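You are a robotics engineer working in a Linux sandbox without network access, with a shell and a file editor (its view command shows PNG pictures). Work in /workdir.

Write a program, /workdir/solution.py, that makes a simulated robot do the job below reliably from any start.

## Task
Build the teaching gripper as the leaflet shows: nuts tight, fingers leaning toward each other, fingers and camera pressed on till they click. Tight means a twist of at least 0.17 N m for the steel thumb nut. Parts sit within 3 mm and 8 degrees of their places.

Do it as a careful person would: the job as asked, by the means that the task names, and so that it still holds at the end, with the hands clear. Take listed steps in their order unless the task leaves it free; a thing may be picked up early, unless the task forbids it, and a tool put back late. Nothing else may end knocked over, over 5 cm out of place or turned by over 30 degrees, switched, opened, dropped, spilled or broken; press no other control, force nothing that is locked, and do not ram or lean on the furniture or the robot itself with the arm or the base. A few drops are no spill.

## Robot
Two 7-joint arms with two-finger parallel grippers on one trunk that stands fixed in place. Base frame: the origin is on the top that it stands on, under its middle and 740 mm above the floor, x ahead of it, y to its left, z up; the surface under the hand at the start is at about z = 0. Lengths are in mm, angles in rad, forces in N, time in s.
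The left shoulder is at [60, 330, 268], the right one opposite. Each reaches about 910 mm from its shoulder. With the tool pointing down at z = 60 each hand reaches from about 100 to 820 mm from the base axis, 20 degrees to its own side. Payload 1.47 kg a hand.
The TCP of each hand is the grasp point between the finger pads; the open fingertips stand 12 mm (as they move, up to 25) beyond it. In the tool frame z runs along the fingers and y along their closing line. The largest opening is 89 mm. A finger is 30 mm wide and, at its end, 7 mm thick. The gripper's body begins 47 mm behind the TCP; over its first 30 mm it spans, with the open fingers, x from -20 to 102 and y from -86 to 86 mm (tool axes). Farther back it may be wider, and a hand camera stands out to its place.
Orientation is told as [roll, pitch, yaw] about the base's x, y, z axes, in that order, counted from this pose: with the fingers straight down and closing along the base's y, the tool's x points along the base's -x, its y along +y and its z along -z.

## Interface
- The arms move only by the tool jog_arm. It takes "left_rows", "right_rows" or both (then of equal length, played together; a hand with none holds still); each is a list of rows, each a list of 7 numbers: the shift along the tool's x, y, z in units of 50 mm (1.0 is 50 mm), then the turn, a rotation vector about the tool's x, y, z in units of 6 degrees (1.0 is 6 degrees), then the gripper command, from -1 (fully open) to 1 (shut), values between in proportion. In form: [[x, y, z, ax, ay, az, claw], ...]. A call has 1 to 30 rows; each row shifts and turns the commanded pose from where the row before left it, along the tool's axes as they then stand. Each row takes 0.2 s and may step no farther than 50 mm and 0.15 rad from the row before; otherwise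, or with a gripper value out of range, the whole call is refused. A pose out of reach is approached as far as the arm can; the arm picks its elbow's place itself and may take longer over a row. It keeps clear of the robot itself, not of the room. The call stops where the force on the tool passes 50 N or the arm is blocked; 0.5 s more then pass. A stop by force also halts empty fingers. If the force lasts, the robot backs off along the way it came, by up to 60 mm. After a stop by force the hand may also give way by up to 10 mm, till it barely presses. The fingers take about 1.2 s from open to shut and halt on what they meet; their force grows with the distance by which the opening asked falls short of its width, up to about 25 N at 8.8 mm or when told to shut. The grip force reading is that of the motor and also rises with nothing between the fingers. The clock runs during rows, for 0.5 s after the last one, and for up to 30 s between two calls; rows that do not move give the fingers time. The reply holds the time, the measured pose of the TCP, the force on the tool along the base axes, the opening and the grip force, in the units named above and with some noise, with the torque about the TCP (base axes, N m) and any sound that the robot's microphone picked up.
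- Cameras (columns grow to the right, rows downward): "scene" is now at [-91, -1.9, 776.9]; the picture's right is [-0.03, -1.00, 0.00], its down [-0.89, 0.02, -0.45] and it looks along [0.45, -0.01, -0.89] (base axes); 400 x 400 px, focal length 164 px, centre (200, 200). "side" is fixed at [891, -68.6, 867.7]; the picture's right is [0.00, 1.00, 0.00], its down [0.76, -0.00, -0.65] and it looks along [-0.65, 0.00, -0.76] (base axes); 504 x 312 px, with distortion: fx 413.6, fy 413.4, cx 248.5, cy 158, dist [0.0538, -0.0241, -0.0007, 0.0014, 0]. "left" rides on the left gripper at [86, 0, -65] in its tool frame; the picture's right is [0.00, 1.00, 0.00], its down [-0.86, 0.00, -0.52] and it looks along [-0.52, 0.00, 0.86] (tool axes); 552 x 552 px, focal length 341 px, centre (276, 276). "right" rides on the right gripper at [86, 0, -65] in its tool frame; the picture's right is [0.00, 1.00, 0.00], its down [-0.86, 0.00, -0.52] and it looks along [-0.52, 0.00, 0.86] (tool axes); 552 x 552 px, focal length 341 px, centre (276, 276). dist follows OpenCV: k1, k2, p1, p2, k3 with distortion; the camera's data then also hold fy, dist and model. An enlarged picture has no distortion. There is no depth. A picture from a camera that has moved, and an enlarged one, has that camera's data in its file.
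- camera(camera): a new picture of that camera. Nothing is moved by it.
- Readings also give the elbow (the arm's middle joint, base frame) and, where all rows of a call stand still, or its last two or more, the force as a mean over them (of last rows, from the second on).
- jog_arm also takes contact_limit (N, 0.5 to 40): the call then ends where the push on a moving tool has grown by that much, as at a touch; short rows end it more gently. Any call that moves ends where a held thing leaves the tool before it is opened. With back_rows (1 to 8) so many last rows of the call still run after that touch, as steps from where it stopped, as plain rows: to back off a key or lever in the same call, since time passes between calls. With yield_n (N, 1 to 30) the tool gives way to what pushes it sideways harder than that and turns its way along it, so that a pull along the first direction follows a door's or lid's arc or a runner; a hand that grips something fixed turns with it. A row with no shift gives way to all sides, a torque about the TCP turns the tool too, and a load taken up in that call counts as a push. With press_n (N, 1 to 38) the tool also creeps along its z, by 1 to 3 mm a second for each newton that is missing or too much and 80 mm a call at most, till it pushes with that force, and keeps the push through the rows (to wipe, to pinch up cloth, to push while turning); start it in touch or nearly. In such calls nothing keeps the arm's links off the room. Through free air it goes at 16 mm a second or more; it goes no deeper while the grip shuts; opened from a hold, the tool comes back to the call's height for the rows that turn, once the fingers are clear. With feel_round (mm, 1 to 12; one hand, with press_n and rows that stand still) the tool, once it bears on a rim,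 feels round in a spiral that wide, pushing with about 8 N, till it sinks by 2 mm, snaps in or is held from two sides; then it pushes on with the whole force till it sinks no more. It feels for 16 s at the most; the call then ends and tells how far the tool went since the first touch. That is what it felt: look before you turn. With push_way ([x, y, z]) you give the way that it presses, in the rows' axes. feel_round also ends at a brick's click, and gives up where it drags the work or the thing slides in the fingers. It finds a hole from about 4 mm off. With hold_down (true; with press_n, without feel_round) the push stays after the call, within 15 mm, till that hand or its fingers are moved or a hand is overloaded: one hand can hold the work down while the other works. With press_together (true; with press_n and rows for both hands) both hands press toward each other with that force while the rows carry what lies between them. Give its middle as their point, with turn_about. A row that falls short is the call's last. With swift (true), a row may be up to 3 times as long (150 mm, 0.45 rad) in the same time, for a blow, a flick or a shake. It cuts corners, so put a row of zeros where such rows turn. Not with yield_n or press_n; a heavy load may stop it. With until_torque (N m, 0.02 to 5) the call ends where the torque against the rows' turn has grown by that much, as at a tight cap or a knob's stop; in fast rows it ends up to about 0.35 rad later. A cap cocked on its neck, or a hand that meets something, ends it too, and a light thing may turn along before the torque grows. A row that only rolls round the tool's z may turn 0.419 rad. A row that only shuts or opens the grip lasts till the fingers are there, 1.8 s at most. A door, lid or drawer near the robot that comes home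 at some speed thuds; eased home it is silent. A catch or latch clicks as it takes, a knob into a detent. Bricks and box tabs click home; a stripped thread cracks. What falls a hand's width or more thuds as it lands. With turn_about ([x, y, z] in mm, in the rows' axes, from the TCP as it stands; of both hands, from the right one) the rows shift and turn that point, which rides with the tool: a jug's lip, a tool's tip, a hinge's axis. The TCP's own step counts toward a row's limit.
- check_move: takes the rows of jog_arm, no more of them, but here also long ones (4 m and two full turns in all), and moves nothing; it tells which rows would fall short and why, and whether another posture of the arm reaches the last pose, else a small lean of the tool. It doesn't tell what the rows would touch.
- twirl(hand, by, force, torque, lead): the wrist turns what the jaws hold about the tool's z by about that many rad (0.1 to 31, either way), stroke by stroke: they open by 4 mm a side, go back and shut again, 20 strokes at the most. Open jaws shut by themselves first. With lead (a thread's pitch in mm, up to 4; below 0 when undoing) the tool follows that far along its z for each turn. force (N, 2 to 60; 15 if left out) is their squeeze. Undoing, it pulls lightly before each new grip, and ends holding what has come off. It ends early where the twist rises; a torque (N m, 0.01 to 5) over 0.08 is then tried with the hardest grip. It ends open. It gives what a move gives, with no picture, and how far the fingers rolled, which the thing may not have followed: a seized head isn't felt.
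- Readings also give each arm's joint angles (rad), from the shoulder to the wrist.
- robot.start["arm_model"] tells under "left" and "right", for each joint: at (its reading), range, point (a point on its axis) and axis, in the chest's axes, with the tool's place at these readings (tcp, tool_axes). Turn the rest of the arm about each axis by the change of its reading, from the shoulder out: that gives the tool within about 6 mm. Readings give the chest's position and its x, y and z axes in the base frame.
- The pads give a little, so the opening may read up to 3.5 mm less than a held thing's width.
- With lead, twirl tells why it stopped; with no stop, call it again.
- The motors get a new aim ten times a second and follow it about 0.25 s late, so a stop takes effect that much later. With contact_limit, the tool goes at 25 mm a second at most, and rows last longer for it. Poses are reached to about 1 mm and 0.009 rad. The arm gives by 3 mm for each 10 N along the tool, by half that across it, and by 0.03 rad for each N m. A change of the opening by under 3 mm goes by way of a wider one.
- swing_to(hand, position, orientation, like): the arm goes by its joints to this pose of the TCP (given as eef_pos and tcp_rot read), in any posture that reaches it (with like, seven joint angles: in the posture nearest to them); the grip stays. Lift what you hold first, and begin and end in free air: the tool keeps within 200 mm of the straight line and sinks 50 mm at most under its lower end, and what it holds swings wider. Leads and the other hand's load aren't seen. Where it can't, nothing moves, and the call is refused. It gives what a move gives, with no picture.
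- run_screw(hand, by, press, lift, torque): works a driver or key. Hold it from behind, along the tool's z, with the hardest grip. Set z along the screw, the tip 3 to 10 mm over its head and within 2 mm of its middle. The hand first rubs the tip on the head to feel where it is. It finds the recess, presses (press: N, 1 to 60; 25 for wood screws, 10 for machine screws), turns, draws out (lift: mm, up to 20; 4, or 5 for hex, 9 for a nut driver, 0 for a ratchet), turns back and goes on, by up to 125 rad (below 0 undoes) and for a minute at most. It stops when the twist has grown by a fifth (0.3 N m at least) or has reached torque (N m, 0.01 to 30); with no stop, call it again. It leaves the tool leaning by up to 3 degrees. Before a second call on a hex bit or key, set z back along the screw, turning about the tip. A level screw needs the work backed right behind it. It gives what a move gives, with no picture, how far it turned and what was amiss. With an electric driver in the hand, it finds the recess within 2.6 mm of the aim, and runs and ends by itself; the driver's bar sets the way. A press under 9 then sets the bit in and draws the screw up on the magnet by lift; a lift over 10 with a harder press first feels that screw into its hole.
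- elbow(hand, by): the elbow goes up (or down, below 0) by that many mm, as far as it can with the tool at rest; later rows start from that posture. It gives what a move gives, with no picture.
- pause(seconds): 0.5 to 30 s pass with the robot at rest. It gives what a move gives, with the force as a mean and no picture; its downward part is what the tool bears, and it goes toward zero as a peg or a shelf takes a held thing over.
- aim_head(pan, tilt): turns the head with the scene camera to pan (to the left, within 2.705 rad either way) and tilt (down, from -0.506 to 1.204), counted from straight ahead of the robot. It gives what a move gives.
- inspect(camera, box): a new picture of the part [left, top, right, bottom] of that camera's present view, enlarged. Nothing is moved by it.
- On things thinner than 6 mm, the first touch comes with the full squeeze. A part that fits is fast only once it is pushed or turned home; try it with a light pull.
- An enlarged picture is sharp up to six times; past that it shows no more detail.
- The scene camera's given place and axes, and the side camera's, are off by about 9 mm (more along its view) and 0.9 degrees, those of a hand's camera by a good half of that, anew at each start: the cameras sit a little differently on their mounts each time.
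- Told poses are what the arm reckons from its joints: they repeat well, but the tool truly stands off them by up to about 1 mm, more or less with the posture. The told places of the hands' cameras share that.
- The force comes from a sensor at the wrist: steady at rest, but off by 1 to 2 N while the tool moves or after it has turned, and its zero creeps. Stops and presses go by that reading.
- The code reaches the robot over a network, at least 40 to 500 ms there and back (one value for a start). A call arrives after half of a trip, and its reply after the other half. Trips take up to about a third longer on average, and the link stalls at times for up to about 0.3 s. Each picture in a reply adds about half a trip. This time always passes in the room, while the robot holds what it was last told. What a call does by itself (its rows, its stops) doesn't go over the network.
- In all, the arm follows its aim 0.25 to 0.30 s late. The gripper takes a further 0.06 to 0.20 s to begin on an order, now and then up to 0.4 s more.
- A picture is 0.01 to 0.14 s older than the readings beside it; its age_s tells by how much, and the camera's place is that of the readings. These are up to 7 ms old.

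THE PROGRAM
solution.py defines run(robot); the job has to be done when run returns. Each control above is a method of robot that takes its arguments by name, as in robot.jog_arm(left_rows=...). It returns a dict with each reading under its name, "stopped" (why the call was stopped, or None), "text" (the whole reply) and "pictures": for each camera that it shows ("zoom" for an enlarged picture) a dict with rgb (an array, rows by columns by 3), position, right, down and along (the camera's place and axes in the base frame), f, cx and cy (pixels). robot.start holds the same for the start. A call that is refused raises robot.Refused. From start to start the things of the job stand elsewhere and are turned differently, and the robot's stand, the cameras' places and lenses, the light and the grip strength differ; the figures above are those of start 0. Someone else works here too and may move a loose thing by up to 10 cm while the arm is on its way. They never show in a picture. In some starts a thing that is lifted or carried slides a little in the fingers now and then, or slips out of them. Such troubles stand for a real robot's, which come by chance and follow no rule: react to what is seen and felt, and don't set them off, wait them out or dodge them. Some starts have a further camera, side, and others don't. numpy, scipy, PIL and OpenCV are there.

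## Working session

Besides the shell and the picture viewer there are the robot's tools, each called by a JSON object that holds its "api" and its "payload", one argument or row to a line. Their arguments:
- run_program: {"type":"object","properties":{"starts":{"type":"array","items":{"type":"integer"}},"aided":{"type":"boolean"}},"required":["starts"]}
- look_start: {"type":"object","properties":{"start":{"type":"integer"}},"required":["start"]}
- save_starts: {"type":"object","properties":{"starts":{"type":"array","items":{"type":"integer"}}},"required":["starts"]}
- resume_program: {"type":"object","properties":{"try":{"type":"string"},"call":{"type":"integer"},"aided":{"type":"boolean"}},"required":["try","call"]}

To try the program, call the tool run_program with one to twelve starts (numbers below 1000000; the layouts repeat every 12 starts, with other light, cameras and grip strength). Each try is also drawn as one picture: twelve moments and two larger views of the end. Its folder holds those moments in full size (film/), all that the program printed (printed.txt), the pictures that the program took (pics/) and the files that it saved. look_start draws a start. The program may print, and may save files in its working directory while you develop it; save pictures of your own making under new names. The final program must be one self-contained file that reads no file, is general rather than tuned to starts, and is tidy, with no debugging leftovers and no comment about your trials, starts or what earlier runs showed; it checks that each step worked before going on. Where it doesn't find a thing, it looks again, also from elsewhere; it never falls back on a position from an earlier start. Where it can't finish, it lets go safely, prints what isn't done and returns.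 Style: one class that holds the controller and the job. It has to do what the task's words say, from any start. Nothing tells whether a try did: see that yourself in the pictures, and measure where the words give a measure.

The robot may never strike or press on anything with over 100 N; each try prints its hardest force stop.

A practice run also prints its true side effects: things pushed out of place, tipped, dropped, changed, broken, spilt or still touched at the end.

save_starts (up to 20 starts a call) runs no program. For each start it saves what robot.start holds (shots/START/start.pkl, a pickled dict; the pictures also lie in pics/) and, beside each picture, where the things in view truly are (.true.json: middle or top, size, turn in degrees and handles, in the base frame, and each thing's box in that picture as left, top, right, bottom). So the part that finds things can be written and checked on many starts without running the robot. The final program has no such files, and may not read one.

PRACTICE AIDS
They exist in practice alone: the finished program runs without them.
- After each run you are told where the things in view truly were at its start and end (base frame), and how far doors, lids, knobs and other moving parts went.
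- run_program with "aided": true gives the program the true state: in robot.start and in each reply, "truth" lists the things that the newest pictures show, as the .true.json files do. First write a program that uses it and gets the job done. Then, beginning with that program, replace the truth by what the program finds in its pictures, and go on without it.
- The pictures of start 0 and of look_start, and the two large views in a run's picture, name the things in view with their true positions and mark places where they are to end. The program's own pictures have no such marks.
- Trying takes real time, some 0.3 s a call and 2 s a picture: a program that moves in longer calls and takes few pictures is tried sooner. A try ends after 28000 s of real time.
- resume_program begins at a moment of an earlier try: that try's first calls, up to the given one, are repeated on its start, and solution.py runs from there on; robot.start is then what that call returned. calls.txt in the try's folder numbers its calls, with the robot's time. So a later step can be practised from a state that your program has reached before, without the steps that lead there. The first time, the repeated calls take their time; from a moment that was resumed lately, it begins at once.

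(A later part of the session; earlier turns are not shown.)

```bash
cd /workdir/dev; cat p3_vis.py
```

```text
# ---------------------------------------------------------------- seeing

View = namedtuple("View", "rgb slopes camera f centre hand")
Fit = namedtuple("Fit", "pose score seen count information")

WORK_AREA = np.array([[20.0, -620.0], [700.0, 620.0]])
RESTING = [5, 5, 0.5, 0.003, 0.003, 0.2]
TUMBLED = [5, 5, 5, 0.2, 0.2, 0.2]
STEEP = 0.6
NEUTRAL = 90
BORDER = 300
COLOUR_AXES = np.float32([[0.33, 0.34, 0.33], [0.7, 0.0, -0.7], [-0.5, 1.0, -0.5]])


def make_view(picture, camera, hand=()):
    """A picture with its colour gradients, the pose of the camera and the bodies of the hand that carries it."""
    rgb = np.asarray(picture["rgb"], np.uint8)
    smooth = cv2.GaussianBlur(rgb.astype(np.float32), (0, 0), 0.8) @ COLOUR_AXES.T
    gain = 160 / (cv2.blur(cv2.blur(smooth[..., 0], (51, 51)), (51, 51))[..., None] + 30)
    slopes = [cv2.Scharr(smooth, cv2.CV_32F, i, 1 - i) / 32 * gain for i in (1, 0)]
    return View(rgb, slopes, camera, picture["f"], np.array([picture["cx"], picture["cy"]]) - 0.5, hand)


def project(view, points):
    local = apply(inverse(view.camera), points)
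    return view.centre + view.f * local[..., :2] / np.maximum(local[..., 2:], 1.0)


def on_level(view, pixels, z):
    """Where the rays through these pixels meet the level plane at height z."""
    flat = (np.asarray(pixels, float) - view.centre) / view.f
    rays = np.concatenate([flat, np.ones(flat.shape[:-1] + (1,))], -1) @ view.camera[:3, :3].T
    return view.camera[:3, 3] + rays * (z - view.camera[2, 3]) / np.minimum(rays[..., 2:], -1e-3)


def sample(image, pixels):
    grid = pixels.reshape(len(pixels), -1, 2).astype(np.float32)
    values = cv2.remap(image, grid, None, cv2.INTER_LINEAR, borderMode=cv2.BORDER_CONSTANT)
    return values.reshape(pixels.shape[:-1] + image.shape[2:])


def hidden(points, eye, bodies, margin):
    """Which points lie behind one of the bodies (shape, pose), grown by the margin."""
    out = np.zeros(len(points), bool)
    for shape, T in bodies:
        back = inverse(T)
        local, source = apply(back, points), apply(back, eye)
        aside = np.linalg.norm(np.cross(unit(local - source), shape.middle - source), axis=1)
        near = np.flatnonzero(aside < radius_of(shape) + 3)
        for sides in shape.planes if len(near) else ():
            a = local[near] @ sides[:, :3].T + sides[:, 3] - margin
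            b = sides[:, :3] @ source + sides[:, 3] - margin
            t = a / np.where(np.abs(a - b) < 1e-9, 1e-9, a - b)
            enter = np.where(a > 0, np.where(b > 0, 2.0, t), 0.0).max(1)
            out[near] |= enter < np.where((a <= 0) & (b > 0), t, 1.0).min(1)
    return out


def facing_edges(shape, eye):
    """The edge points that show from this place, their tangents, and which of them lie on an outline."""
    rays = unit(eye - shape.points)
    facing = np.einsum("nij,nj->ni", shape.faces, rays) > 0
    rim = facing[:, 0] ^ facing[:, 1]
    keep = rim | (facing.all(1) & shape.sharp)
    outward = unit(shape.faces[keep].sum(1))
    across = unit(np.cross(shape.tangents[keep], rays[keep]))
    across *= np.sign((across * outward).sum(1, keepdims=True))
    rim, tangents = rim[keep], shape.tangents[keep]
    points = shape.points[keep] + shape.radii[keep, None] * np.where(rim[:, None], across, outward)
    keep = ~hidden(points, eye, [(shape, np.eye(4))], -0.1 - 0.45 * shape.radii.max())
    return points[keep], tangents[keep], rim[keep]


def visible_edges(shape, T, view, others=()):
    """The facing edges of a posed shape that lie in a view and that nothing hides, and their share of all."""
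    eye = view.camera[:3, 3]
    points, tangents, rim = facing_edges(shape, apply(inverse(T), eye))
    world = apply(T, points)
    pixels = project(view, world)
    keep = (pixels > 3).all(1) & (pixels < np.array(view.rgb.shape[1::-1]) - 4).all(1)
    keep[keep] = ~hidden(world[keep], eye, [*others, *view.hand], 0.6)
    return points[keep], tangents[keep], rim[keep], keep.mean()


def pixels_per_mm(view, point):
    return view.f / max(apply(inverse(view.camera), point)[2], 60.0)


def edge_lines(view, T, points, tangents):
    """Pixels and unit normals of posed edge points."""
    pixels = project(view, apply(T, points))
    along = unit(project(view, apply(T, points + 0.1 * tangents)) - pixels)
    return pixels, along[..., ::-1] * [1, -1]


def nearest_edges(view, pixels, normals, reach):
    """Offsets along the normals to the likeliest edges in the picture, and how clear those are (0 to 1)."""
    steps = np.linspace(-1, 1, 41) * (2 * reach + 2)
    grid = pixels[:, None] + normals[:, None] * steps[None, :, None]
    gx, gy = (sample(slope, grid) for slope in view.slopes)
    nx, ny = normals[:, 0, None, None], normals[:, 1, None, None]
    across = np.linalg.norm(gx * nx + gy * ny, axis=2)
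    strength = np.maximum(across - np.linalg.norm(gx * ny - gy * nx, axis=2), 0)
    left, middle, right = across[:, :-2], across[:, 1:-1], across[:, 2:]
    merit = np.sqrt(strength[:, 1:-1]) * ((middle > left) & (middle >= right))
    best = (merit * np.exp(-0.5 * (steps[1:-1] / reach) ** 2)).argmax(1)
    at = np.arange(len(pixels)), best
    bend = np.maximum(2 * middle[at] - left[at] - right[at], 1e-6)
    offsets = steps[best + 1] + np.clip((right[at] - left[at]) / bend, -1, 1) * (steps[1] - steps[0]) / 2
    return offsets, merit[at] ** 4 / (merit[at] ** 4 + 2.5 ** 2)


def fit_pose(shape, T, views, spread, reach, others=(), expected=None):
    """Refines a pose so that the shape's edges lie on the pictures' edges.

    spread is how far each of the six pose values may be off the expected pose;
    reach is how far (mm) an edge is sought at first.
    """
    expected = T if expected is None else expected
    prior = np.diag(1 / np.asarray(spread, float) ** 2)
    scales = [pixels_per_mm(view, apply(T, shape.middle)) for view in views]
    finest = [max(1.0, 0.2 * scale) for scale in scales]
    rounds = 4 + int(max(0.0, np.log(reach * scales[0] / finest[0]) / np.log(1.35)))
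    for turn in range(rounds):
        if turn % 3 == 0:
            edges = [visible_edges(shape, T, view, others) for view in views]
        slopes, offsets, weights, widths, rims = [], [], [], [], []
        for view, scale, fine, (points, tangents, rim, _) in zip(views, scales, finest, edges):
            if len(points) < 8:
                continue
            width = max(fine, reach * scale / 1.35 ** turn)
            pixels, normals = edge_lines(view, T, points, tangents)
            offset, clear = nearest_edges(view, pixels, normals, width)
            world = apply(T, points)
            local = apply(inverse(view.camera), world)
            slope = np.c_[normals, -(normals * local[:, :2]).sum(1) / local[:, 2]] * view.f / local[:, 2:]
            slope = slope @ view.camera[:3, :3].T
            slopes.append(np.c_[slope, np.cross(world - T[:3, 3], slope)])
            offsets.append(offset)
            weights.append(clear)
            widths.append(np.full(len(points), width))
            rims.append(np.where(rim, 1.0, 0.4))
        if not slopes:
            return Fit(T, 0.0, 0.0, 0.0, np.zeros((6, 6)))
        J, offset, clear, width, worth = map(np.concatenate, (slopes, offsets, weights, widths, rims))
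        step = np.zeros(6)
        for _ in range(4):
            agree = 1 / (1 + ((offset - J @ step) / width) ** 2) ** 2
            weight = clear * worth * agree / width ** 2 * min(1.0, 150 / len(J))
            information = J.T @ (J * weight[:, None])
            step = np.linalg.solve(information + prior, J.T @ (weight * offset) - prior @ difference(T, expected))
        T = nudged(T, step)
    close = np.exp(-0.5 * ((offset - J @ step) / (1.2 * width)) ** 2)
    return Fit(T, np.average(clear * close, weights=worth), np.mean([e[3] for e in edges]), worth.sum(), information)


def edge_maps(view, mask=None):
    """For eight directions, how clear an edge lies at or beside each pixel; masked pixels stay neutral."""
    gx, gy = view.slopes
    xx, xy, yy = (gx * gx).sum(2), (gx * gy).sum(2), (gy * gy).sum(2)
    across = [np.sqrt(np.abs(xx * np.cos(a) ** 2 + xy * np.sin(2 * a) + yy * np.sin(a) ** 2))
              for a in np.arange(8, dtype=np.float32) * np.float32(np.pi / 8)]
    strengths = [np.maximum(across[k] - across[k - 4], 0) ** 2 for k in range(8)]
    maps = np.array([cv2.dilate(np.uint8(255 * s / (s + 4.0 ** 2)), np.ones((3, 3))) for s in strengths])
    if mask is not None:
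        maps[:, mask] = NEUTRAL
    return np.pad(maps, ((0, 0), (BORDER, BORDER), (BORDER, BORDER)), constant_values=NEUTRAL)


@functools.lru_cache(maxsize=None)
def template(kind, direction):
    """A fixed number of edge points and their tangents, as seen from afar in this direction."""
    shape = SHAPES[kind]
    points, tangents, rim = facing_edges(shape, shape.middle + 900 * unit(np.array(direction, float)))
    picks = np.repeat(np.arange(len(points)), np.where(rim, 3, 1))
    picks = picks[np.linspace(0, len(picks) - 1, 64 if radius_of(shape) < 120 else 192).astype(int)]
    return np.array([points[picks], points[picks] + 0.1 * tangents[picks]])


def match(kind, view, maps, poses, reach):
    """Slides the shape, in each of the poses, up to reach pixels over the edge maps.

    Gives the best score and place for each pose.
    """
    poses, middle = np.array(poses), SHAPES[kind].middle
    middles = poses[:, :3, :3] @ middle + poses[:, :3, 3]
    directions = np.rint(6 * unit(np.einsum("nji,nj->ni", poses[:, :3, :3], view.camera[:3, 3] - middles)))
    points = np.array([template(kind, tuple(direction)) for direction in directions])
    pixels = project(view, np.einsum("nij,nabj->nabi", poses[:, :3, :3], points) + poses[:, None, None, :3, 3])
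    along = pixels[:, 1] - pixels[:, 0]
    layers = np.rint(np.arctan2(along[..., 0], -along[..., 1]) * 8 / np.pi).astype(int) % 8
    reach, (_, height, width) = int(min(reach, BORDER // 2)), maps.shape
    u, v = np.clip(np.rint(pixels[:, 0]) + BORDER, reach, np.array([width, height]) - reach - 1).astype(int).T
    steps = np.arange(-reach, reach + 1, int(np.clip(1.5 * pixels_per_mm(view, middles[0]), 2, 4)))
    shifts = np.stack(np.meshgrid(steps, steps), -1).reshape(-1, 2)
    cells, offsets = (layers * height + v.T) * width + u.T, shifts @ [1, width]
    scores = np.array([maps.take(row[:, None] + offsets).sum(0, dtype=np.uint16) for row in cells])
    found = project(view, middles) + shifts[scores.argmax(1)]
    poses[:, :3, 3] += on_level(view, found, middles[:, 2:]) - middles
    return scores.max(1) / 255 / cells.shape[1], poses


def best_fit(kind, view, poses, reach, spread):
    """The best fit of a shape that lies, in one of the poses, within reach pixels of where that pose has it."""
    scores, found = match(kind, view, edge_maps(view), poses, reach)
    first = 2 + 1.5 / pixels_per_mm(view, found[0][:3, 3])
    fits = [fit_pose(SHAPES[kind], found[i], [view], spread, first) for i in np.argsort(-scores)[:3]]
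    return max(fits, key=lambda fit: fit.score)


def shrunk(view, zoom):
    rgb = cv2.resize(view.rgb, None, fx=zoom, fy=zoom, interpolation=cv2.INTER_AREA)
    cx, cy = (view.centre + 0.5) * zoom
    return make_view({"rgb": rgb, "f": view.f * zoom, "cx": cx, "cy": cy}, view.camera, view.hand)


def held_fit(kind, expected, pivot, view):
    """The fit of a held part that may have slid down along z, or turned about y at the pivot."""
    shape = SHAPES[kind]
    steady = fit_pose(shape, expected, [view], [0.4, 0.3, 1, 0.005, 0.02, 0.01], 1.5)
    if steady.score > PARTS[kind].score + 0.15:
        return steady
    slips = list(itertools.product(np.arange(-6, 16, 1.5), np.arange(-70, 71, 3.5) * DEG))
    poses = [pose(*(pivot - fall * UP), pitch=turn) @ pose(*-pivot) @ expected for fall, turn in slips]
    small = shrunk(view, min(1.0, 1.5 / pixels_per_mm(view, expected[:3, 3])))
    scores, _ = match(kind, small, edge_maps(small), poses, 0)
    fits = [fit_pose(shape, poses[i], [view], [0.4 + 4 * abs(slips[i][1]), 0.3, 3, 0.01, 0.04, 0.01], 1.5)
            for i in np.argsort(-scores)[:16]]
    slid = max(fits, key=evidence)
    return slid if slid.score > steady.score + 0.08 else steady


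def sighting(carrier, view, fit, floor, of_base):
    """What a fit tells of a camera's mount: the pose of its carrier, that of the thing in the camera, a weight."""
    covariance = 0.3 * np.linalg.inv(fit.information + 1e-6 * np.eye(6)) + np.diag(np.repeat(floor, 3) ** 2)
    return carrier, inverse(view.camera) @ fit.pose, np.linalg.cholesky(np.linalg.inv(covariance)).T, of_base


def fit_mount(sightings, mount, mount_spread, base, base_spread):
    """The camera's mount and the base's pose that agree best with sightings of the base and of the jaws."""
    def misfit(x):
        errors = [weight @ difference(carrier @ nudged(mount, x[:6]) @ seen, nudged(base, x[6:]) if of_base else carrier)
                  for carrier, seen, weight, of_base in sightings]
        return np.concatenate([x / spread] + errors)

    spread = np.r_[np.repeat(mount_spread, 3), base_spread]
    x = least_squares(misfit, np.zeros(12), x_scale=np.repeat([1, 0.01, 1, 0.01], 3), loss="soft_l1", f_scale=2).x
    return nudged(mount, x[:6]), nudged(base, x[6:])


def covered(view, bodies, margin):
    """The pixels in which the bodies hide the table, or which show it at a slant or outside the work area."""
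    side = len(view.rgb)
    ticks = (np.arange(side // 4) + 0.5) * side / (side // 4) - 0.5
    ground = on_level(view, np.stack(np.meshgrid(ticks, ticks), -1).reshape(-1, 2), 0.0)
    mask = ((ground[:, :2] < WORK_AREA[0]) | (ground[:, :2] > WORK_AREA[1])).any(1)
    mask |= unit(view.camera[:3, 3] - ground)[:, 2] < STEEP
    mask[~mask] = hidden(ground[~mask], view.camera[:3, 3], bodies, margin)
    return cv2.resize(mask.reshape(side // 4, -1).astype(np.float32), (side, side)) > 0.3


def colour_fits(kind, T, view, table, others):
    """Whether the picture has the part's colour, relative to the table's, where this pose puts it."""
    shape = SHAPES[kind]
    points = apply(T, shape.skin[::len(shape.skin) // 100])
    pixels = project(view, points[~hidden(points, view.camera[:3, 3], others + [(shape, T)], -0.7)])
    pixels = pixels[((pixels > 0) & (pixels < len(view.rgb) - 1)).all(1)]
    if len(pixels) < 8:
        return False
    red, green, blue = np.log((sample(view.rgb, pixels) + 5.0) / (table + 5.0)).T
    colour, (low, high) = np.median([green, red - green, blue - green], axis=1), np.transpose(PARTS[kind].colour)
    return bool(((colour > low) & (colour < high)).all())


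def share_hidden(body, eye, others):
    shape, T = body
    return hidden(apply(T, shape.skin[::4]), eye, others, 0.0).mean()


def in_line(first, second, eye):
    """Whether one of two bodies mostly covers the other, as seen from the eye."""
    return any(hidden(eye + 3 * (apply(T, shape.skin[::4]) - eye), eye, [other], 0.5).mean() > 0.45
               for (shape, T), other in ((first, second), (second, first)))


def evidence(fit):
    return (fit.score - 0.42) * np.sqrt(fit.count)


def find_parts(view, stances, known):
    """The parts that stand on the table beside the known bodies, as pairs of kind and fit.

    stances gives, for each kind sought, the poses about the origin in which it may stand.
    """
    known = [*known, *view.hand]
    mask = covered(view, known, 1.5)
    if mask.all():
        return []
    maps, table = edge_maps(view, mask), np.median(view.rgb[~mask], axis=0)
    busy = maps[:, BORDER:-BORDER, BORDER:-BORDER].max(0) > 190
    cell = int(np.clip(view.f * min(0.14, 48 / view.camera[2, 3]), 40, 140))
    candidates = []
    for top, left in itertools.product(range(0, len(busy), cell), repeat=2):
        if busy[top:top + cell, left:left + cell].sum() < 25:
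            continue
        for kind, poses in stances.items():
            poses = poses.copy()
            middles = poses[:, :3, :3] @ SHAPES[kind].middle + poses[:, :3, 3]
            poses[:, :3, 3] += on_level(view, [[left + cell / 2, top + cell / 2]], middles[:, 2:]) - middles
            scores, poses = match(kind, view, maps, poses, 0.6 * cell)
            candidates += [(scores[i], kind, poses[i]) for i in np.argsort(-scores)[:3] if scores[i] > 0.5]
    fits, tried = [], []
    for score, kind, T in sorted(candidates, key=lambda candidate: -candidate[0]):
        middle = apply(T, SHAPES[kind].middle)
        rivals = [best for best, other, at in tried if other == kind and np.linalg.norm(at - middle) < 15]
        if len(rivals) < 4 and score > max(rivals, default=0) - 0.08 and colour_fits(kind, T, view, table, known):
            tried.append((score, kind, middle))
            fits.append((kind, fit_pose(SHAPES[kind], T, [view], RESTING, 2.5, known)))
    found = []
    for kind, fit in sorted(fits, key=lambda pair: -evidence(pair[1])):
        if convincing(kind, fit) and not any(in_line((SHAPES[kind], fit.pose), (SHAPES[other], rival.pose),
                                                     view.camera[:3, 3]) for other, rival in found):
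            found.append((kind, fit))
    return found


def convincing(kind, fit):
    return fit.score > PARTS[kind].score and fit.seen > 0.65


def unexplained(view, bodies):
    """The view's edge maps without the edges of the known bodies."""
    maps = edge_maps(view)
    marks = np.zeros_like(maps)
    for body in [*bodies, *view.hand]:
        points, tangents, _, _ = visible_edges(*body, view, [other for other in bodies if other is not body])
        pixels, normals = edge_lines(view, body[1], points, tangents)
        u, v = np.rint(pixels).astype(int).T + BORDER
        for beside in (-1, 0, 1):
            marks[np.rint(np.arctan2(normals[:, 1], normals[:, 0]) * 8 / np.pi + beside).astype(int) % 8, v, u] = 1
    marks = np.array([cv2.dilate(layer, np.ones((5, 5))) for layer in marks])
    return np.where(marks, np.minimum(maps, NEUTRAL), maps)


@functools.lru_cache(maxsize=None)
def tumbles(kind):
    """Poses of a part that is turned every way about its middle at the origin."""
    part, centred = PARTS[kind], pose(*-SHAPES[kind].middle)
    heights = np.linspace(1, 0.55 if kind == "cover" else -1, 150 if kind == "cover" else 450)
    turns = [pose(yaw=a) @ centred for a in np.arange(0, part.symmetry + 1e-3, (4 if kind == "cover" else 10) * DEG)]
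    return np.vstack([pose(yaw=2.4 * i, pitch=np.arccos(z)) @ turns for i, z in enumerate(heights)])


def find_tumbled(kind, views, bodies, around):
    """The best fit of a part that lies any way up, on or against the known bodies, near a point; or None."""
    shape, radius = SHAPES[kind], radius_of(SHAPES[kind])
    scale = np.clip(20 / radius, 0.4, 1.2)
    smalls = [shrunk(view, scale / pixels_per_mm(view, around)) for view in views]
    maps = [unexplained(small, bodies) for small in smalls]
    cells = np.mgrid[-160:161:5, -160:161:5, 5:100:5].reshape(3, -1).T + [*around[:2], 0]
    votes = np.ones(len(cells))
    for small, layers in zip(smalls, maps):
        density = cv2.GaussianBlur(np.float32(layers.max(0) > 170), (0, 0), 0.5 * radius * scale)
        votes *= sample(density, project(small, cells).reshape(65, -1, 2) + BORDER).ravel() + 0.02
    fits = []
    for _ in range(8):
        cell = cells[votes.argmax()]
        votes[np.linalg.norm((cells - cell) * [1, 1, 0.4], axis=1) < 0.8 * radius + 8] = 0
        scores, poses = match(kind, smalls[0], maps[0], pose(*cell) @ tumbles(kind), (0.6 * radius + 6) * scale)
        for T in poses[np.argsort(-scores)[:6]]:
            ray = unit(apply(T, shape.middle) - views[0].camera[:3, 3])
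            scores, slid = match(kind, smalls[1], maps[1], [pose(*depth * ray) @ T for depth in range(-45, 46, 3)], 2)
            fits.append(fit_pose(shape, slid[scores.argmax()], views, TUMBLED, 1.5 + 1.5 / scale, bodies))
    fits = [fit for fit in fits if fit.score > PARTS[kind].score - 0.05 and fit.seen > 0.4]
    return max(fits, key=evidence, default=None)


def any_way_up(kind, T, views, bodies):
    """The best fit among a pose and its quarter turns about the part's own axes."""
    shape, fits = SHAPES[kind], []
    for turn in Rotation.create_group("O").as_matrix():
        about = pose(*shape.skin.mean(0) - turn @ shape.skin.mean(0))
        about[:3, :3] = turn
        fits.append(fit_pose(shape, T @ about, views, TUMBLED, 3, bodies))
    return max(fits, key=evidence)
```

```bash
cd /workdir/dev; cat p4_arm.py p5_plan.py; cat wrap.py mk.py x_drop.py an.py
```

```text
# ---------------------------------------------------------------- the arms' kinematics

# barred lists the poses of the hand that the arm turned out not to reach.
Arm = namedtuple("Arm", "axes points tool limits barred")


def joint_motions(axes, points, angles):
    """For rows of joint angles, the rigid motion of each link: an array of rows x joints x 4 x 4."""
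    angles = np.atleast_2d(angles)
    motion, out = np.tile(np.eye(4), (len(angles), 1, 1)), []
    for axis, point, angle in zip(axes, points, angles.T):
        turn = np.tile(np.eye(4), (len(angles), 1, 1))
        turn[:, :3, :3] = Rotation.from_rotvec(angle[:, None] * axis).as_matrix()
        turn[:, :3, 3] = point - turn[:, :3, :3] @ point
        motion = motion @ turn
        out.append(motion)
    return np.stack(out, 1)


def make_arm(model, chest):
    """The arm with all joints at zero, in the base frame."""
    axes, points = unit(np.array(model["axis"])) @ chest[:3, :3].T, apply(chest, model["point"])
    tool = pose(*model["tcp"])
    tool[:3, :3] = Rotation.from_matrix(np.array(model["tool_axes"]).T).as_matrix()
    back = joint_motions(axes, points, -np.array(model["at"]))[0]
    return Arm(np.einsum("nij,nj->ni", back[:, :3, :3], axes), np.array([apply(*both) for both in zip(back, points)]),
               back[6] @ chest @ tool, np.array(model["range"]), [])


def angle_about(axis, a, b):
    return np.arctan2((np.cross(a, b) * axis).sum(-1), (a * b).sum(-1))


def postures(arm, tool, margin=0.1):
    """All joint angles, in steps of the last joint, that put the tool at this pose."""
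    def frames(first, second):
        third = unit(np.cross(first, second))
        return np.stack([first, np.cross(third, first), third], -1)

    shoulder, wrist = arm.points[0], np.r_[arm.points[4], 1]
    q = np.zeros((2 * 119, 7))
    q[:, 6] = np.tile(np.linspace(*(arm.limits[6] + [margin, -margin]), 119), 2)
    last = tool @ inverse(arm.tool) @ joint_motions(arm.axes[6:], arm.points[6:], -q[:, 6:])[:, 0]
    span, hinge = (last @ wrist)[:, :3] - shoulder, last[:, :3, :3] @ arm.axes[5]
    bends = np.linspace(3.3, 0.42, 200)
    spans = (joint_motions(arm.axes[3:4], arm.points[3:4], bends[:, None])[:, 0] @ wrist)[:, :3] - shoulder
    q[:, 3] = np.interp(np.linalg.norm(span, axis=1), np.linalg.norm(spans, axis=1), bends)
    bent = joint_motions(arm.axes[3:4], arm.points[3:4], q[:, 3:4])[:, 0]
    span0, forearm0, span = unit((bent @ wrist)[:, :3] - shoulder), bent[:, :3, :3] @ arm.axes[4], unit(span)
    aside = unit(np.cross(hinge, span))
    ahead = np.cross(aside, hinge)
    cosine = (forearm0 * span0).sum(1) / (ahead * span).sum(1)
    sine = np.sqrt(np.maximum(1 - cosine ** 2, 0)) * np.repeat([1, -1], 119)
    forearm = ahead * cosine[:, None] + aside * sine[:, None]
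    upper = frames(span, forearm) @ frames(span0, forearm0).transpose(0, 2, 1)
    valid = (np.abs(cosine) < 1) & (q[:, 3] > 0.55)
    out = []
    for side in (1, -1):
        second = side * unit(np.cross(arm.axes[0], upper @ arm.axes[2]))
        q[:, 0] = angle_about(arm.axes[0], arm.axes[1], second)
        q[:, 1] = angle_about(second, arm.axes[2], upper @ arm.axes[2])
        q[:, 2] = angle_about(upper @ arm.axes[2], second, upper @ arm.axes[1])
        q[:, 4] = angle_about(forearm, upper @ arm.axes[5], hinge)
        q[:, 5] = angle_about(hinge, forearm * np.sign(arm.axes[4] @ arm.axes[6]), last[:, :3, :3] @ arm.axes[6])
        within = ((q >= arm.limits[:, 0] + margin - 1e-9) & (q <= arm.limits[:, 1] - margin + 1e-9)).all(1)
        out.append(q[valid & within])
    return np.vstack(out)


def body_room(arm, q):
    """For each posture, how far the wrist and forearm keep from both shoulders and from the head's pole."""
    motions = joint_motions(arm.axes, arm.points, q)
    elbow, wrist = ((motions[:, 3] @ np.r_[arm.points[i], 1])[:, :3] for i in (3, 4))
    flange = (motions[:, 6] @ arm.tool @ [0, 0, -235, 1])[:, :3]
    balls = np.array([flange, wrist, 0.7 * wrist + 0.3 * elbow, 0.4 * wrist + 0.6 * elbow])
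    x, y, z = arm.points[0]
    rooms = [np.linalg.norm(balls - arm.points[0], axis=2) - 72, np.linalg.norm(balls[..., :2], axis=2) - 35,
             np.hypot(np.maximum(np.linalg.norm(balls[..., :2] - [x, -y], axis=2) - 70, 0), balls[..., 2] - z) - 70]
    return np.min(rooms, axis=(0, 1)) - 52


def posture_costs(arm, q):
    """How awkward each posture is: twisted out of the arm's plane, near a joint's limit or folded tight."""
    room = np.minimum(q - arm.limits[:, 0], arm.limits[:, 1] - q)
    return (0.4 * (q[:, 2] ** 2 + q[:, 4] ** 2) + 0.08 * q[:, 0] ** 2 + 0.03 * q[:, 6] ** 2
            + 8 * (np.maximum(0.5 - room, 0) ** 2).sum(1) + 2 * np.maximum(1.4 - q[:, 3], 0) ** 2)


def best_posture(arm, T, near=None):
    """The easiest posture for a pose of the hand, or the one nearest to given angles, and its cost."""
    q = postures(arm, T @ DOWN)
    room = body_room(arm, q) if len(q) else np.zeros(0)
    q, room = q[room > 0], room[room > 0]
    if not len(q):
        return None, np.inf
    if near is None:
        misses = [difference(T, barred) / np.repeat([70, 1.2], 3) for barred in arm.barred]
        costs = posture_costs(arm, q) + np.maximum(1.5 - room / 30, 0) ** 2 + sum(5 * np.exp(-m @ m) for m in misses)
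    else:
        costs = ((q - near) ** 2).sum(1)
    return q[costs.argmin()], costs.min()


def twirling_cost(arm, T):
    """How badly a pose suits strokes of the last joint."""
    q, cost = best_posture(arm, T)
    return cost if q is None else cost + (q[6] - 0.4) ** 2


def hand_poses(arm, q):
    return joint_motions(arm.axes, arm.points, q)[:, 6] @ arm.tool @ DOWN


# ---------------------------------------------------------------- planning grasps

# A grip is a pair of opposite faces: the turns of the hand that close on them, their distance,
# their middle, their half width and half height, and how much worse than the best grip it is.
Grip = namedtuple("Grip", "yaws width middle half cost")
Grasp = namedtuple("Grasp", "pose width opening cost")
Plan = namedtuple("Plan", "cost hand grasp pick place")

ALONG_Y, ALONG_X = (0, np.pi), (np.pi / 2, -np.pi / 2)
GRIPS = {
    "pinion": [Grip((0,), 39.2, (0, 0, 6), (4.5, 4.5), 0)],
    "rack": [Grip(ALONG_Y, 16, (0, 0, 17), (8, 8), 0), Grip(ALONG_X, 16, (0, 0, 20), (8, 5), 0.6),
             Grip(ALONG_X, 18.9, (-24.55, 45, 6), (10, 4), 3)],
    "spacer": [Grip((0,), 16, (0, 0, 6.5), (1.5, 6.5), 0)],
    "cover": [Grip(ALONG_X[:1], 80, (0, 0, 2.5), (14, 2.5), 0)],
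    "nut": [Grip((0,), 24.4, (0, 0, 10), (2, 5.5), 0)],
    "finger": [Grip(ALONG_X, 22, (0, 0, 12), (11, 7), 0), Grip(ALONG_X, 20, (0, 7, 36), (7, 12), 0.8),
               Grip(ALONG_Y, 24, (0, 0, 10), (10, 9), 1), Grip(ALONG_Y, 8, (0, 13, 59), (7, 8), 2)],
    "tip": [Grip(ALONG_Y[:1], 17, (0, 0, 14), (10, 9), 0), Grip(ALONG_X[:1], 23, (0, 0, 14), (8, 9), 0.2)],
    "camera": [Grip(ALONG_X[:1], 24, (0, 0, 12), (14, 9), 0), Grip(ALONG_Y[:1], 42, (0, 0, 12), (11, 9), 0.2)],
}
FAR = 30.0


def distance(bodies, points):
    """About how near the points come to the bodies, up to FAR; below zero inside them."""
    least = FAR
    for shape, T in bodies:
        local = apply(inverse(T), points)
        local = local[((local > shape.corners.min(0) - least) & (local < shape.corners.max(0) + least)).all(1)]
        for sides in shape.planes if len(local) else ():
            least = min(least, (sides[:, :3] @ local.T + sides[:, 3:]).max(0).min())
        if least < 0:
            break
    return least


def lowest(shape, T):
    return apply(T, shape.corners)[:, 2].min() - shape.radii.max()


def skin_of(bodies, around=None, reach=0.0):
    points = np.vstack([apply(T, shape.skin) for shape, T in bodies])
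    return points if around is None else points[np.linalg.norm(points[:, :2] - around[:2], axis=1) < reach + points[:, 2]]


def hand_clearance(T, opening, points):
    """The room that the hand leaves to the table and the points; its coarser parts need more."""
    jaws, links = hand_bodies(T, opening)
    floor = min(2 * lowest(*jaws) - 2, lowest(*links) - 4, lowest(HAND_CAMERA, T) - 4)
    if floor < 0:
        return floor
    return min(floor, distance([jaws], points), distance([links], points) - 2, distance([(HAND_CAMERA, T)], points) - 4)


@functools.lru_cache(maxsize=None)
def grasps_of(kind):
    """The ways to hold a part, best first, as poses of the hand in the part's frame."""
    grasps = []
    for grip in GRIPS[kind]:
        face = np.array(list(itertools.product(np.linspace(-1, 1, 7), [0], np.linspace(-1, 1, 9))))
        face *= grip.half[0], 0, grip.half[1]
        for pitch, aside, depth in itertools.product(np.r_[-180:180:15, -22, 22], (0, 4, -4, 8, -8, 12, -12),
                                                     (1, 2.4, 4, 7, 10)):
            T = pose(pitch=pitch * DEG) @ pose(aside, 0, -depth)
            x, _, z = apply(inverse(T), face).T
            share = ((np.abs(x) < 14.1) & (z > 1.9)).mean()
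            cost = grip.cost + 3 * (1 - share) ** 2 + 0.06 * abs(aside) + 0.03 * (10 - depth)
            grasps += [Grasp(pose(*grip.middle, yaw) @ T @ pose(z=fingertip(grip.width)), grip.width,
                             min(grip.width + slack, WIDEST), cost + extra)
                       for yaw in grip.yaws for slack, extra in ((10, 0), (5, 0.7)) if share > 0.3]
    return sorted(grasps, key=lambda grasp: grasp.cost)


def hold_finder(arm, kind, poses, bodies):
    """A function that gives the cheapest way for the arm to hold a part at one of the poses with a given grasp."""
    stances = np.vstack([T @ symmetries(kind) for T in poses])
    points, awkward = skin_of(bodies, stances[0, :3, 3], 110), {}

    def best_hold(grasp, limit):
        holds, best = stances @ grasp.pose, (np.inf, None)
        key = grasp.pose[:3, :3].tobytes()
        if key not in awkward:
            fitting = np.flatnonzero((holds[:, 2, 2] > np.cos(68 * DEG)) & (np.abs(holds[:, 2, 1]) < 0.6))
            awkward[key] = sorted(
                (1.5 * tilt_of(holds[i]) + 4 * abs(holds[i, 2, 1]) + best_posture(arm, holds[i])[1]
                 + 2 * share_hidden((SHAPES[kind], stances[i]), apply(holds[i], [-86, 0, 100]), bodies), i)
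                for i in fitting)
        for cost, i in awkward[key]:
            if cost >= limit:
                break
            room = hand_clearance(holds[i], grasp.opening, points)
            cost += 0.2 * max(5 - room, 0) ** 2 + 0.02 * max(15 - room, 0)
            if room > 0.6 and cost < limit and distance(hand_bodies(holds[i], grasp.width)[:1], points) > 0.6:
                limit, best = cost - 0.1, (cost, holds[i])
        return best

    return best_hold


def plan_move(arms, kind, start, goals, bodies, limit):
    """The cheapest way for one of the arms to take a part from its pose to one of the goals, or None."""
    finders = {hand: [hold_finder(arm, kind, poses, bodies) for poses in ([start], goals)] for hand, arm in arms.items()}
    plan = None
    for grasp, (hand, (at_start, at_goal)) in itertools.product(grasps_of(kind), finders.items()):
        cost = grasp.cost + np.linalg.norm(start[:2, 3] - arms[hand].points[0, :2]) / 400
        pick_cost, pick = at_start(grasp, limit - cost)
        if pick is None:
            continue
        place_cost, place = at_goal(grasp, limit - cost - pick_cost)
        if place is not None and distance(hand_bodies(grasp.pose, grasp.width + 3), SHAPES[kind].skin) > 0:
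            plan = Plan(cost + pick_cost + place_cost, hand, grasp, pick, place)
            limit = plan.cost - 0.3
    return plan


def handy_poses(arm, kind, spot, stance, bodies):
    """The poses in which to put a part down at a spot: if it lies, with its top where the hand can lean."""
    poses = [pose(*spot, 0, a * DEG) @ stance for a in range(0, 360, 45)]
    if stance[2, 2] > 0.99:
        return poses[:1 + int(PARTS[kind].symmetry / (46 * DEG))]
    points = skin_of(bodies)

    def leaning_cost(T):
        lean = pose(*spot, 25, np.arctan2(-T[1, 2], -T[0, 2]), -45 * DEG)
        return best_posture(arm, lean)[1] + 0.2 * max(15 - hand_clearance(lean, 35, points), 0)

    return sorted(poses, key=leaning_cost)[:2]


def pinch_point(shape, T, width):
    """The middle of the patch where the pads touch a part that has this pose in the hand."""
    points = apply(T, shape.skin)
    between = points[(np.abs(points[:, 0]) < 15) & (np.abs(points[:, 2] + fingertip(width) - 18) < 20)]
    return between[np.abs(between[:, 1]) > np.abs(between[:, 1]).max() - 1].mean(0) if len(between) else points.mean(0)


def way_out(body, T, width, points):
    """The level shift that frees a grasped part from under or beside other things, and the lift that follows it."""
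    shape, stance = body
    lift = 60 * (T[:3, 2] if lowest(*body) < 25 and tilt_of(T) < 35 * DEG else UP)

    def room(shift):
        slide = [pose(*(shift * share + 2 * UP)) for share in (0.3, 0.6, 1)]
        rise = [pose(*(shift + 2 * UP + lift * share)) for share in np.linspace(0, 1, 13)]
        return min([distance([(shape, step @ stance)], points) for step in rise]
                   + [distance([(shape, step @ stance)], points) + 2 for step in slide]
                   + [hand_clearance(step @ T, width, points) + 2 for step in slide + rise[::3]])

    best = np.zeros(3)
    for length in (4, 8, 14, 22, 35) if lowest(*body) < 25 else ():
        if room(best) > 2.5:
            break
        best = max([best, *circle(length, 0, count=12)], key=room)
    return best, lift




# ================= dev wrapper =================
import pickle as _pk, time as _tm, traceback as _tb, base64 as _b64, zlib as _zl, re as _re, sys as _sys
np.set_printoptions(precision=2, suppress=True, linewidth=220)
_LOG = []
_N = {"call": 0, "fit": 0, "depth": 0}
def _log(*a):
    with open("log.txt", "a") as f:
        print("  " * _N["depth"] + " ".join(map(str, a)), file=f)
def _show(T):
    return "[" + " ".join("%.1f" % v for v in np.r_[T[:3, 3], Rotation.from_matrix(T[:3, :3]).as_euler("xyz") / DEG]) + "]"
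def _fmt(v):
    if isinstance(v, np.ndarray) and v.shape == (4, 4): return _show(v)
    if isinstance(v, np.ndarray): return str(v) if v.size < 10 else "arr"
    if isinstance(v, View): return "view"
    if isinstance(v, Shape): return _name(v)
    if isinstance(v, Plan): return "Plan(%.1f %s g%s w%.0f pick%s place%s)" % (v.cost, v.hand, _show(v.grasp.pose), v.grasp.width, _show(v.pick), _show(v.place))
    if isinstance(v, Step): return v.name
    if isinstance(v, Fit): return "Fit(%s sc %.2f seen %.2f n %d)" % (_show(v.pose), v.score, v.seen, v.count)
    if isinstance(v, (tuple, list)): return "(" + ", ".join(map(_fmt, v)) + ")" if len(v) < 8 else "list%d" % len(v)
    if isinstance(v, dict): return "{" + ",".join(map(str, v)) + "}"
    if isinstance(v, float): return "%.2f" % v
    return str(v)[:60]
def _name(shape):
    return next((k for k, s in SHAPES.items() if s is shape), "other")
class _Proxy:
    def __init__(self, robot):
        self._r = robot; self.start = robot.start; self.Refused = robot.Refused; self.b = None
    def __getattr__(self, name):
        def f(**kw):
            _N["call"] += 1
            short = {k: (len(v) if k.endswith("rows") else np.round(v, 2).tolist() if isinstance(v, list) else v) for k, v in kw.items() if k not in ("position", "orientation", "hand")}
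            if name == "jog_arm" and "HOOK" in globals(): kw = HOOK(self.b, kw)
            try:
                r = getattr(self._r, name)(**kw)
            except self._r.Refused as e:
                _log("#%d" % _N["call"], name, short, "REFUSED", e); raise
            h = self.b.hand
            if name == "check_move":
                if h + " hand would fall short" in r: _log("#%d" % _N["call"], "SHORT of", short, r["text"][:260])
                return r
            line = ""
            if h + "_eef_pos" in r:
                line = "t%.0f %s %s F%s M%s op %.1f gf %.1f" % (r["time"], r[h + "_eef_pos"], (np.array(r[h + "_tcp_rot"]) / DEG).round(1), r.get(h + "_mean force", r[h + "_wrist_force"]), r[h + "_moment"], r[h + "_opening"], r[h + "_grasp_force"])
                extra = [l for l in r["text"].split("\n") if l and not _re.match(r"(time|left_|right_|chest |head pan|left joints allow|right joints allow|stopped)", l)]
                line += " " + " | ".join(extra) + ("  STOP:" + _re.sub(r"; the commanded pose.*|stopped in |\(\w+ hand\)", "", str(r["stopped"])).replace("the force on the tool changed by as much as was asked", "touch") if r["stopped"] else "")
            _log("#%d" % _N["call"], name, " ".join("%s=%s" % kv for kv in short.items()), line)
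            if r.get("truth"):
                with open("truth.txt", "a") as f: print(_N["call"], [(t["name"], t.get("centre"), t.get("yaw"), t.get("tilt")) for t in r["truth"]], file=f)
            if r.get("truth") and name in ("inspect",) and kw["camera"] != "scene":
                _log("     truth", [(t["name"].split()[-1], t.get("centre"), t.get("yaw"), t.get("tilt")) for t in r["truth"] if "centre" in t and np.linalg.norm(np.array(t["centre"][:2]) - self.b.told()[:2, 3]) < 45])
            return r
        return f
_QUIET = set("told opening joints assembly bodies own_bodies seat call play jog look looking_at room_along way_up is_at lost_load others missing swing nearest viewpoints set_opening use sight rows_through reaches route urgency fits_at free_spot height force camera fixed_bodies".split())
def _trace(name, fn):
    def g(self, *a, **k):
        if name in ("do_step", "search") or name in globals().get("SAVE_AT", ()):
            with open("state_%04d.pkl" % _N["call"], "wb") as f: _pk.dump(_freeze({k: v for k, v in vars(self).items() if k not in ("robot", "state")}), f)
        _log(">" + name, *map(_fmt, a), *["%s=%s" % (x, _fmt(y)) for x, y in k.items()])
        _N["depth"] += 1; t = _tm.process_time()
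        try: r = fn(self, *a, **k)
        finally: _N["depth"] -= 1
        t = _tm.process_time() - t
        if not (name in ("travel", "park", "still_holds") and r) and (r is not None or t > 3): _log("<" + name, _fmt(r), "cpu %.0f" % t if t > 3 else "")
        if name == "travel" and r:
            q = best_posture(self.arms[self.hand], self.aim)[0]
            if q is None or np.abs(q - self.joints())[3:].max() > 0.5: _log("POSTURE", self.joints(), q)
        if name in ("survey", "prepare", "search"): _log("LOOSE", [(t.kind, *middle_of(t)[:2].round().astype(int).tolist()) for t in self.loose])
        return r
    return g
def _freeze(v):
    if isinstance(v, Shape): return ("@shape", next(k for k, s in {**SHAPES, "POLE": POLE, "COLUMN": COLUMN}.items() if s is v))
    if isinstance(v, tuple) and hasattr(v, "_fields"): return ("@nt", type(v).__name__, [_freeze(x) for x in v])
    if isinstance(v, (list, tuple)): return ("@" + type(v).__name__, [_freeze(x) for x in v])
    if isinstance(v, dict): return {k: np.zeros((len(x), 1)) if k == "rgb" else _freeze(x) for k, x in v.items()}
    return v
def _thaw(v):
    if isinstance(v, tuple):
        if v[0] == "@shape": return {**SHAPES, "POLE": POLE, "COLUMN": COLUMN}[v[1]]
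        if v[0] == "@nt": return globals()[v[1]](*map(_thaw, v[2]))
        return (list if v[0] == "@list" else tuple)(map(_thaw, v[1]))
    if isinstance(v, dict): return {k: _thaw(x) for k, x in v.items()}
    return v
for _k, _f in list(vars(Builder).items()):
    if callable(_f) and not _k.startswith("_") and _k not in _QUIET: setattr(Builder, _k, _trace(_k, _f))
_fit_pose = fit_pose
def fit_pose(shape, T, views, spread, reach, others=(), expected=None):
    fit = _fit_pose(shape, T, views, spread, reach, others, expected)
    fr = _sys._getframe(1)
    while fr.f_code.co_name.startswith("<"): fr = fr.f_back
    who = fr.f_code.co_name
    if "self" in fr.f_locals and who not in ("review", "find_leaflet", "sight"): _save(who, shape, T, views, others, fit)
    return fit
def _pack(v): return dict(png=cv2.imencode(".png", v.rgb)[1], camera=v.camera, f=v.f, centre=v.centre, at=v.hand[0][1] if v.hand else None)
def _wrapfit(name, unpack):
    fn = globals()[name]
    def g(*a):
        t = _tm.process_time(); fit = fn(*a)
        kind, T, views, others = unpack(*a)
        _save(name, SHAPES[kind], T, views, others, fit or Fit(T, 0, 0, 0, 0))
        if _tm.process_time() - t > 5: _log("cpu", round(_tm.process_time() - t))
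        return fit
    globals()[name] = g
_wrapfit("held_fit", lambda k, T, p, v: (k, T, [v], []))
_wrapfit("any_way_up", lambda *a: a)
_wrapfit("find_tumbled", lambda k, v, b, p: (k, pose(*p), v, b))
_sight = Builder.sight
def _sighted(self, step, view=None, height=0.0):
    view = view or self.look(at=apply(self.seat(step), SHAPES[step.kind].middle), size=2 * radius_of(SHAPES[step.kind]) + 60)
    T = raised(self.seat(step, 0), height); fit = _sight(self, step, view, height)
    _save("sight", SHAPES[step.kind], T, [view], self.bodies(but=step.name), fit or Fit(T, 0, 0, 0, 0))
    return fit
Builder.sight = _sighted
def _save(who, shape, T, views, others, fit):
        b = _N["b"]; _N["fit"] += 1
        d = difference(fit.pose, T)
        _log("FIT%d" % _N["fit"], who, _name(shape), _fmt(fit), "moved", d[:3], d[3:] / DEG)
        v = views[0]
        with open("fit_%03d_%s_%s.pkl" % (_N["fit"], who, _name(shape)), "wb") as f:
            _pk.dump(dict(kind=_name(shape), T=T, fit=fit.pose, views=list(map(_pack, views)),
                          hand=b.told(), opening=b.opening(), mount=b.mounts[b.hand], held=tuple(b.held) if b.held else None,
                          others=[(_name(s), P) for s, P in others if _name(s) != "other"]), f)
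def run(robot):
    p = _Proxy(robot)
    try:
        if RESUME:
            b = Builder.__new__(Builder)
            vars(b).update(_thaw(_pk.loads(_zl.decompress(_b64.b64decode(RESUME[1])))))
            b.robot, b.state = p, dict(robot.start); _N["call"] = RESUME[0]
        else:
            b = Builder(p)
        p.b = _N["b"] = b
        print("undone:", MAIN(b) if "MAIN" in globals() else b.build())
        print("built", len(b.built), "t", b.state["time"], "calls", _N["call"], "cpu %.0f" % _tm.process_time())
    except Exception:
        _log(_tb.format_exc()); print(_tb.format_exc()[-600:])
"""mk.py [final] | [extra.py] [state.pkl]"""
import sys,glob,base64,zlib,re
src=''.join(open(f).read() for f in sorted(glob.glob('/workdir/dev/p[0-9]_*.py')))
if 'final' not in sys.argv:
    res=None
    for a in sys.argv[1:]:
        if a.endswith('.pkl'): res=(int(re.search(r'state_(\d+)',a)[1]),base64.b64encode(zlib.compress(open(a,'rb').read())).decode())
    src+=open('/workdir/dev/wrap.py').read()+'\nRESUME = %r\n'%(res,)
    for a in sys.argv[1:]:
        if a.endswith('.py'): src+=open(a).read()
compile(src,'solution.py','exec')
open('/workdir/solution.py','w').write(src)

_D = {"rng": None, "left": None, "done": set()}
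def HOOK(b, kw):
    """dev only: opens the jaws once for each kind of part while it is carried"""
    key = b.hand + "_rows"; rows = kw[key]
    if _D["rng"] is None: _D["rng"] = np.random.default_rng(int(abs(b.mounts["left"][0, 3]) * 1e6) % 99991)
    if not b.held or b.held.kind in _D["done"] or b.held.kind not in KINDS or len(kw) > 1:
        if not b.held: _D["left"] = None
        return kw
    if _D["left"] is None: _D["left"] = _D["rng"].uniform(40, 420)
    for i, row in enumerate(rows):
        _D["left"] -= 50 * np.linalg.norm(row[:3])
        if _D["left"] < 0:
            _D["done"].add(b.held.kind); _log("INJECT", b.held.kind)
            wide = 1 - 2 * min(b.width + 5, WIDEST) / WIDEST
            b.robot._r.jog_arm(**{key: rows[:i + 1] + [r[:6] + [wide] for r in (rows[i + 1:i + 4] or [[0.] * 6])][:29 - i]}); _N["call"] += 1
            b.robot._r.jog_arm(**{key: [[0.] * 6 + [wide]] * 2}); _N["call"] += 1
            _D["stop"] = True
            return {key: [[0.] * 6 + [1.]] * 2}
    return kw
_call = Builder.call
def _call2(self, control, **a):
    r = _call(self, control, **a)
    if _D.pop("stop", None): r = dict(r, stopped="the held thing left the tool")
    return r
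Builder.call = _call2
KINDS = set(PARTS)
"""an.py glob : anomalies per run"""
import sys,glob,re
for d in sorted(glob.glob('/workdir/runs/'+sys.argv[1]),key=lambda d:int(d.split('start')[1])):
    out=[]; step=''; last=''; call='0'; ev={}
    for l in open(d+'/log.txt'):
        l=l.strip(); e=None
        m=re.match(r'#(\d+)',l)
        if m: call=m[1]
        if l.startswith('>do_step'): step=l[9:].replace(' ','')+'@'+call
        if 'REFUSED' in l: e='refused'
        elif 'SHORT of' in l: e='short'
        elif l.startswith('POSTURE'): e='posture'
        elif l.startswith('INJECT'): e='INJECT#'+call
        elif 'swing_to' in l: e='swing'
        elif 'out of reach' in l: e='outofreach#'+call
        elif 'STOP:' in l and not re.search('touch$|torque asked|it sank and bears',l): e='STOP#'+call+l.split('STOP:')[1][:70]
        elif 'feel_round' in l: e='feel'
        elif re.match(r'<\w+ False',l): e=l.split()[0][1:]+'!'
        elif l.startswith(('>search','>set_down','>recover')): e=l.split()[0][1:]+'#'+call
        elif l.startswith('<plan (None'): e='noplan'
        elif l.startswith('Traceback'): e='CRASH'
        elif l.startswith('FIT') and 'calibrate' not in l:
            sc,seen=map(float,re.search(r'sc (\S+) seen (\S+)',l).groups()); mv=[float(x) for x in re.findall(r'-?\d+\.\d*(?:e.\d+)?',l.split('moved')[1])]
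            if sc<.5 or max(map(abs,mv[:3]))>2.5: e='%s:%s sc%.2f seen%.2f mv%.1f'%(l.split()[0],l.split()[1],sc,seen,max(map(abs,mv[:3])))
        m=re.search(r'heard: ([a-z, ]*)',l)
        if m and not (m[1].strip()=='snap' and step[:3] in('fin','cam')): ev.setdefault(step,[]).append('heard '+m[1].strip()+'#'+call)
        if e: ev.setdefault(step,[]).append(e)
    print('==',d.split('/')[-1],'feel:',' '.join(k.split('@')[0] for k,v in ev.items() if v==['feel']))
    for k,v in ev.items():
        if v!=['feel']: print('  ',k,'; '.join(f'{e} x{v.count(e)}' if v.count(e)>1 else e for e in dict.fromkeys(v))[:int(sys.argv[2]) if len(sys.argv)>2 else 420])
```

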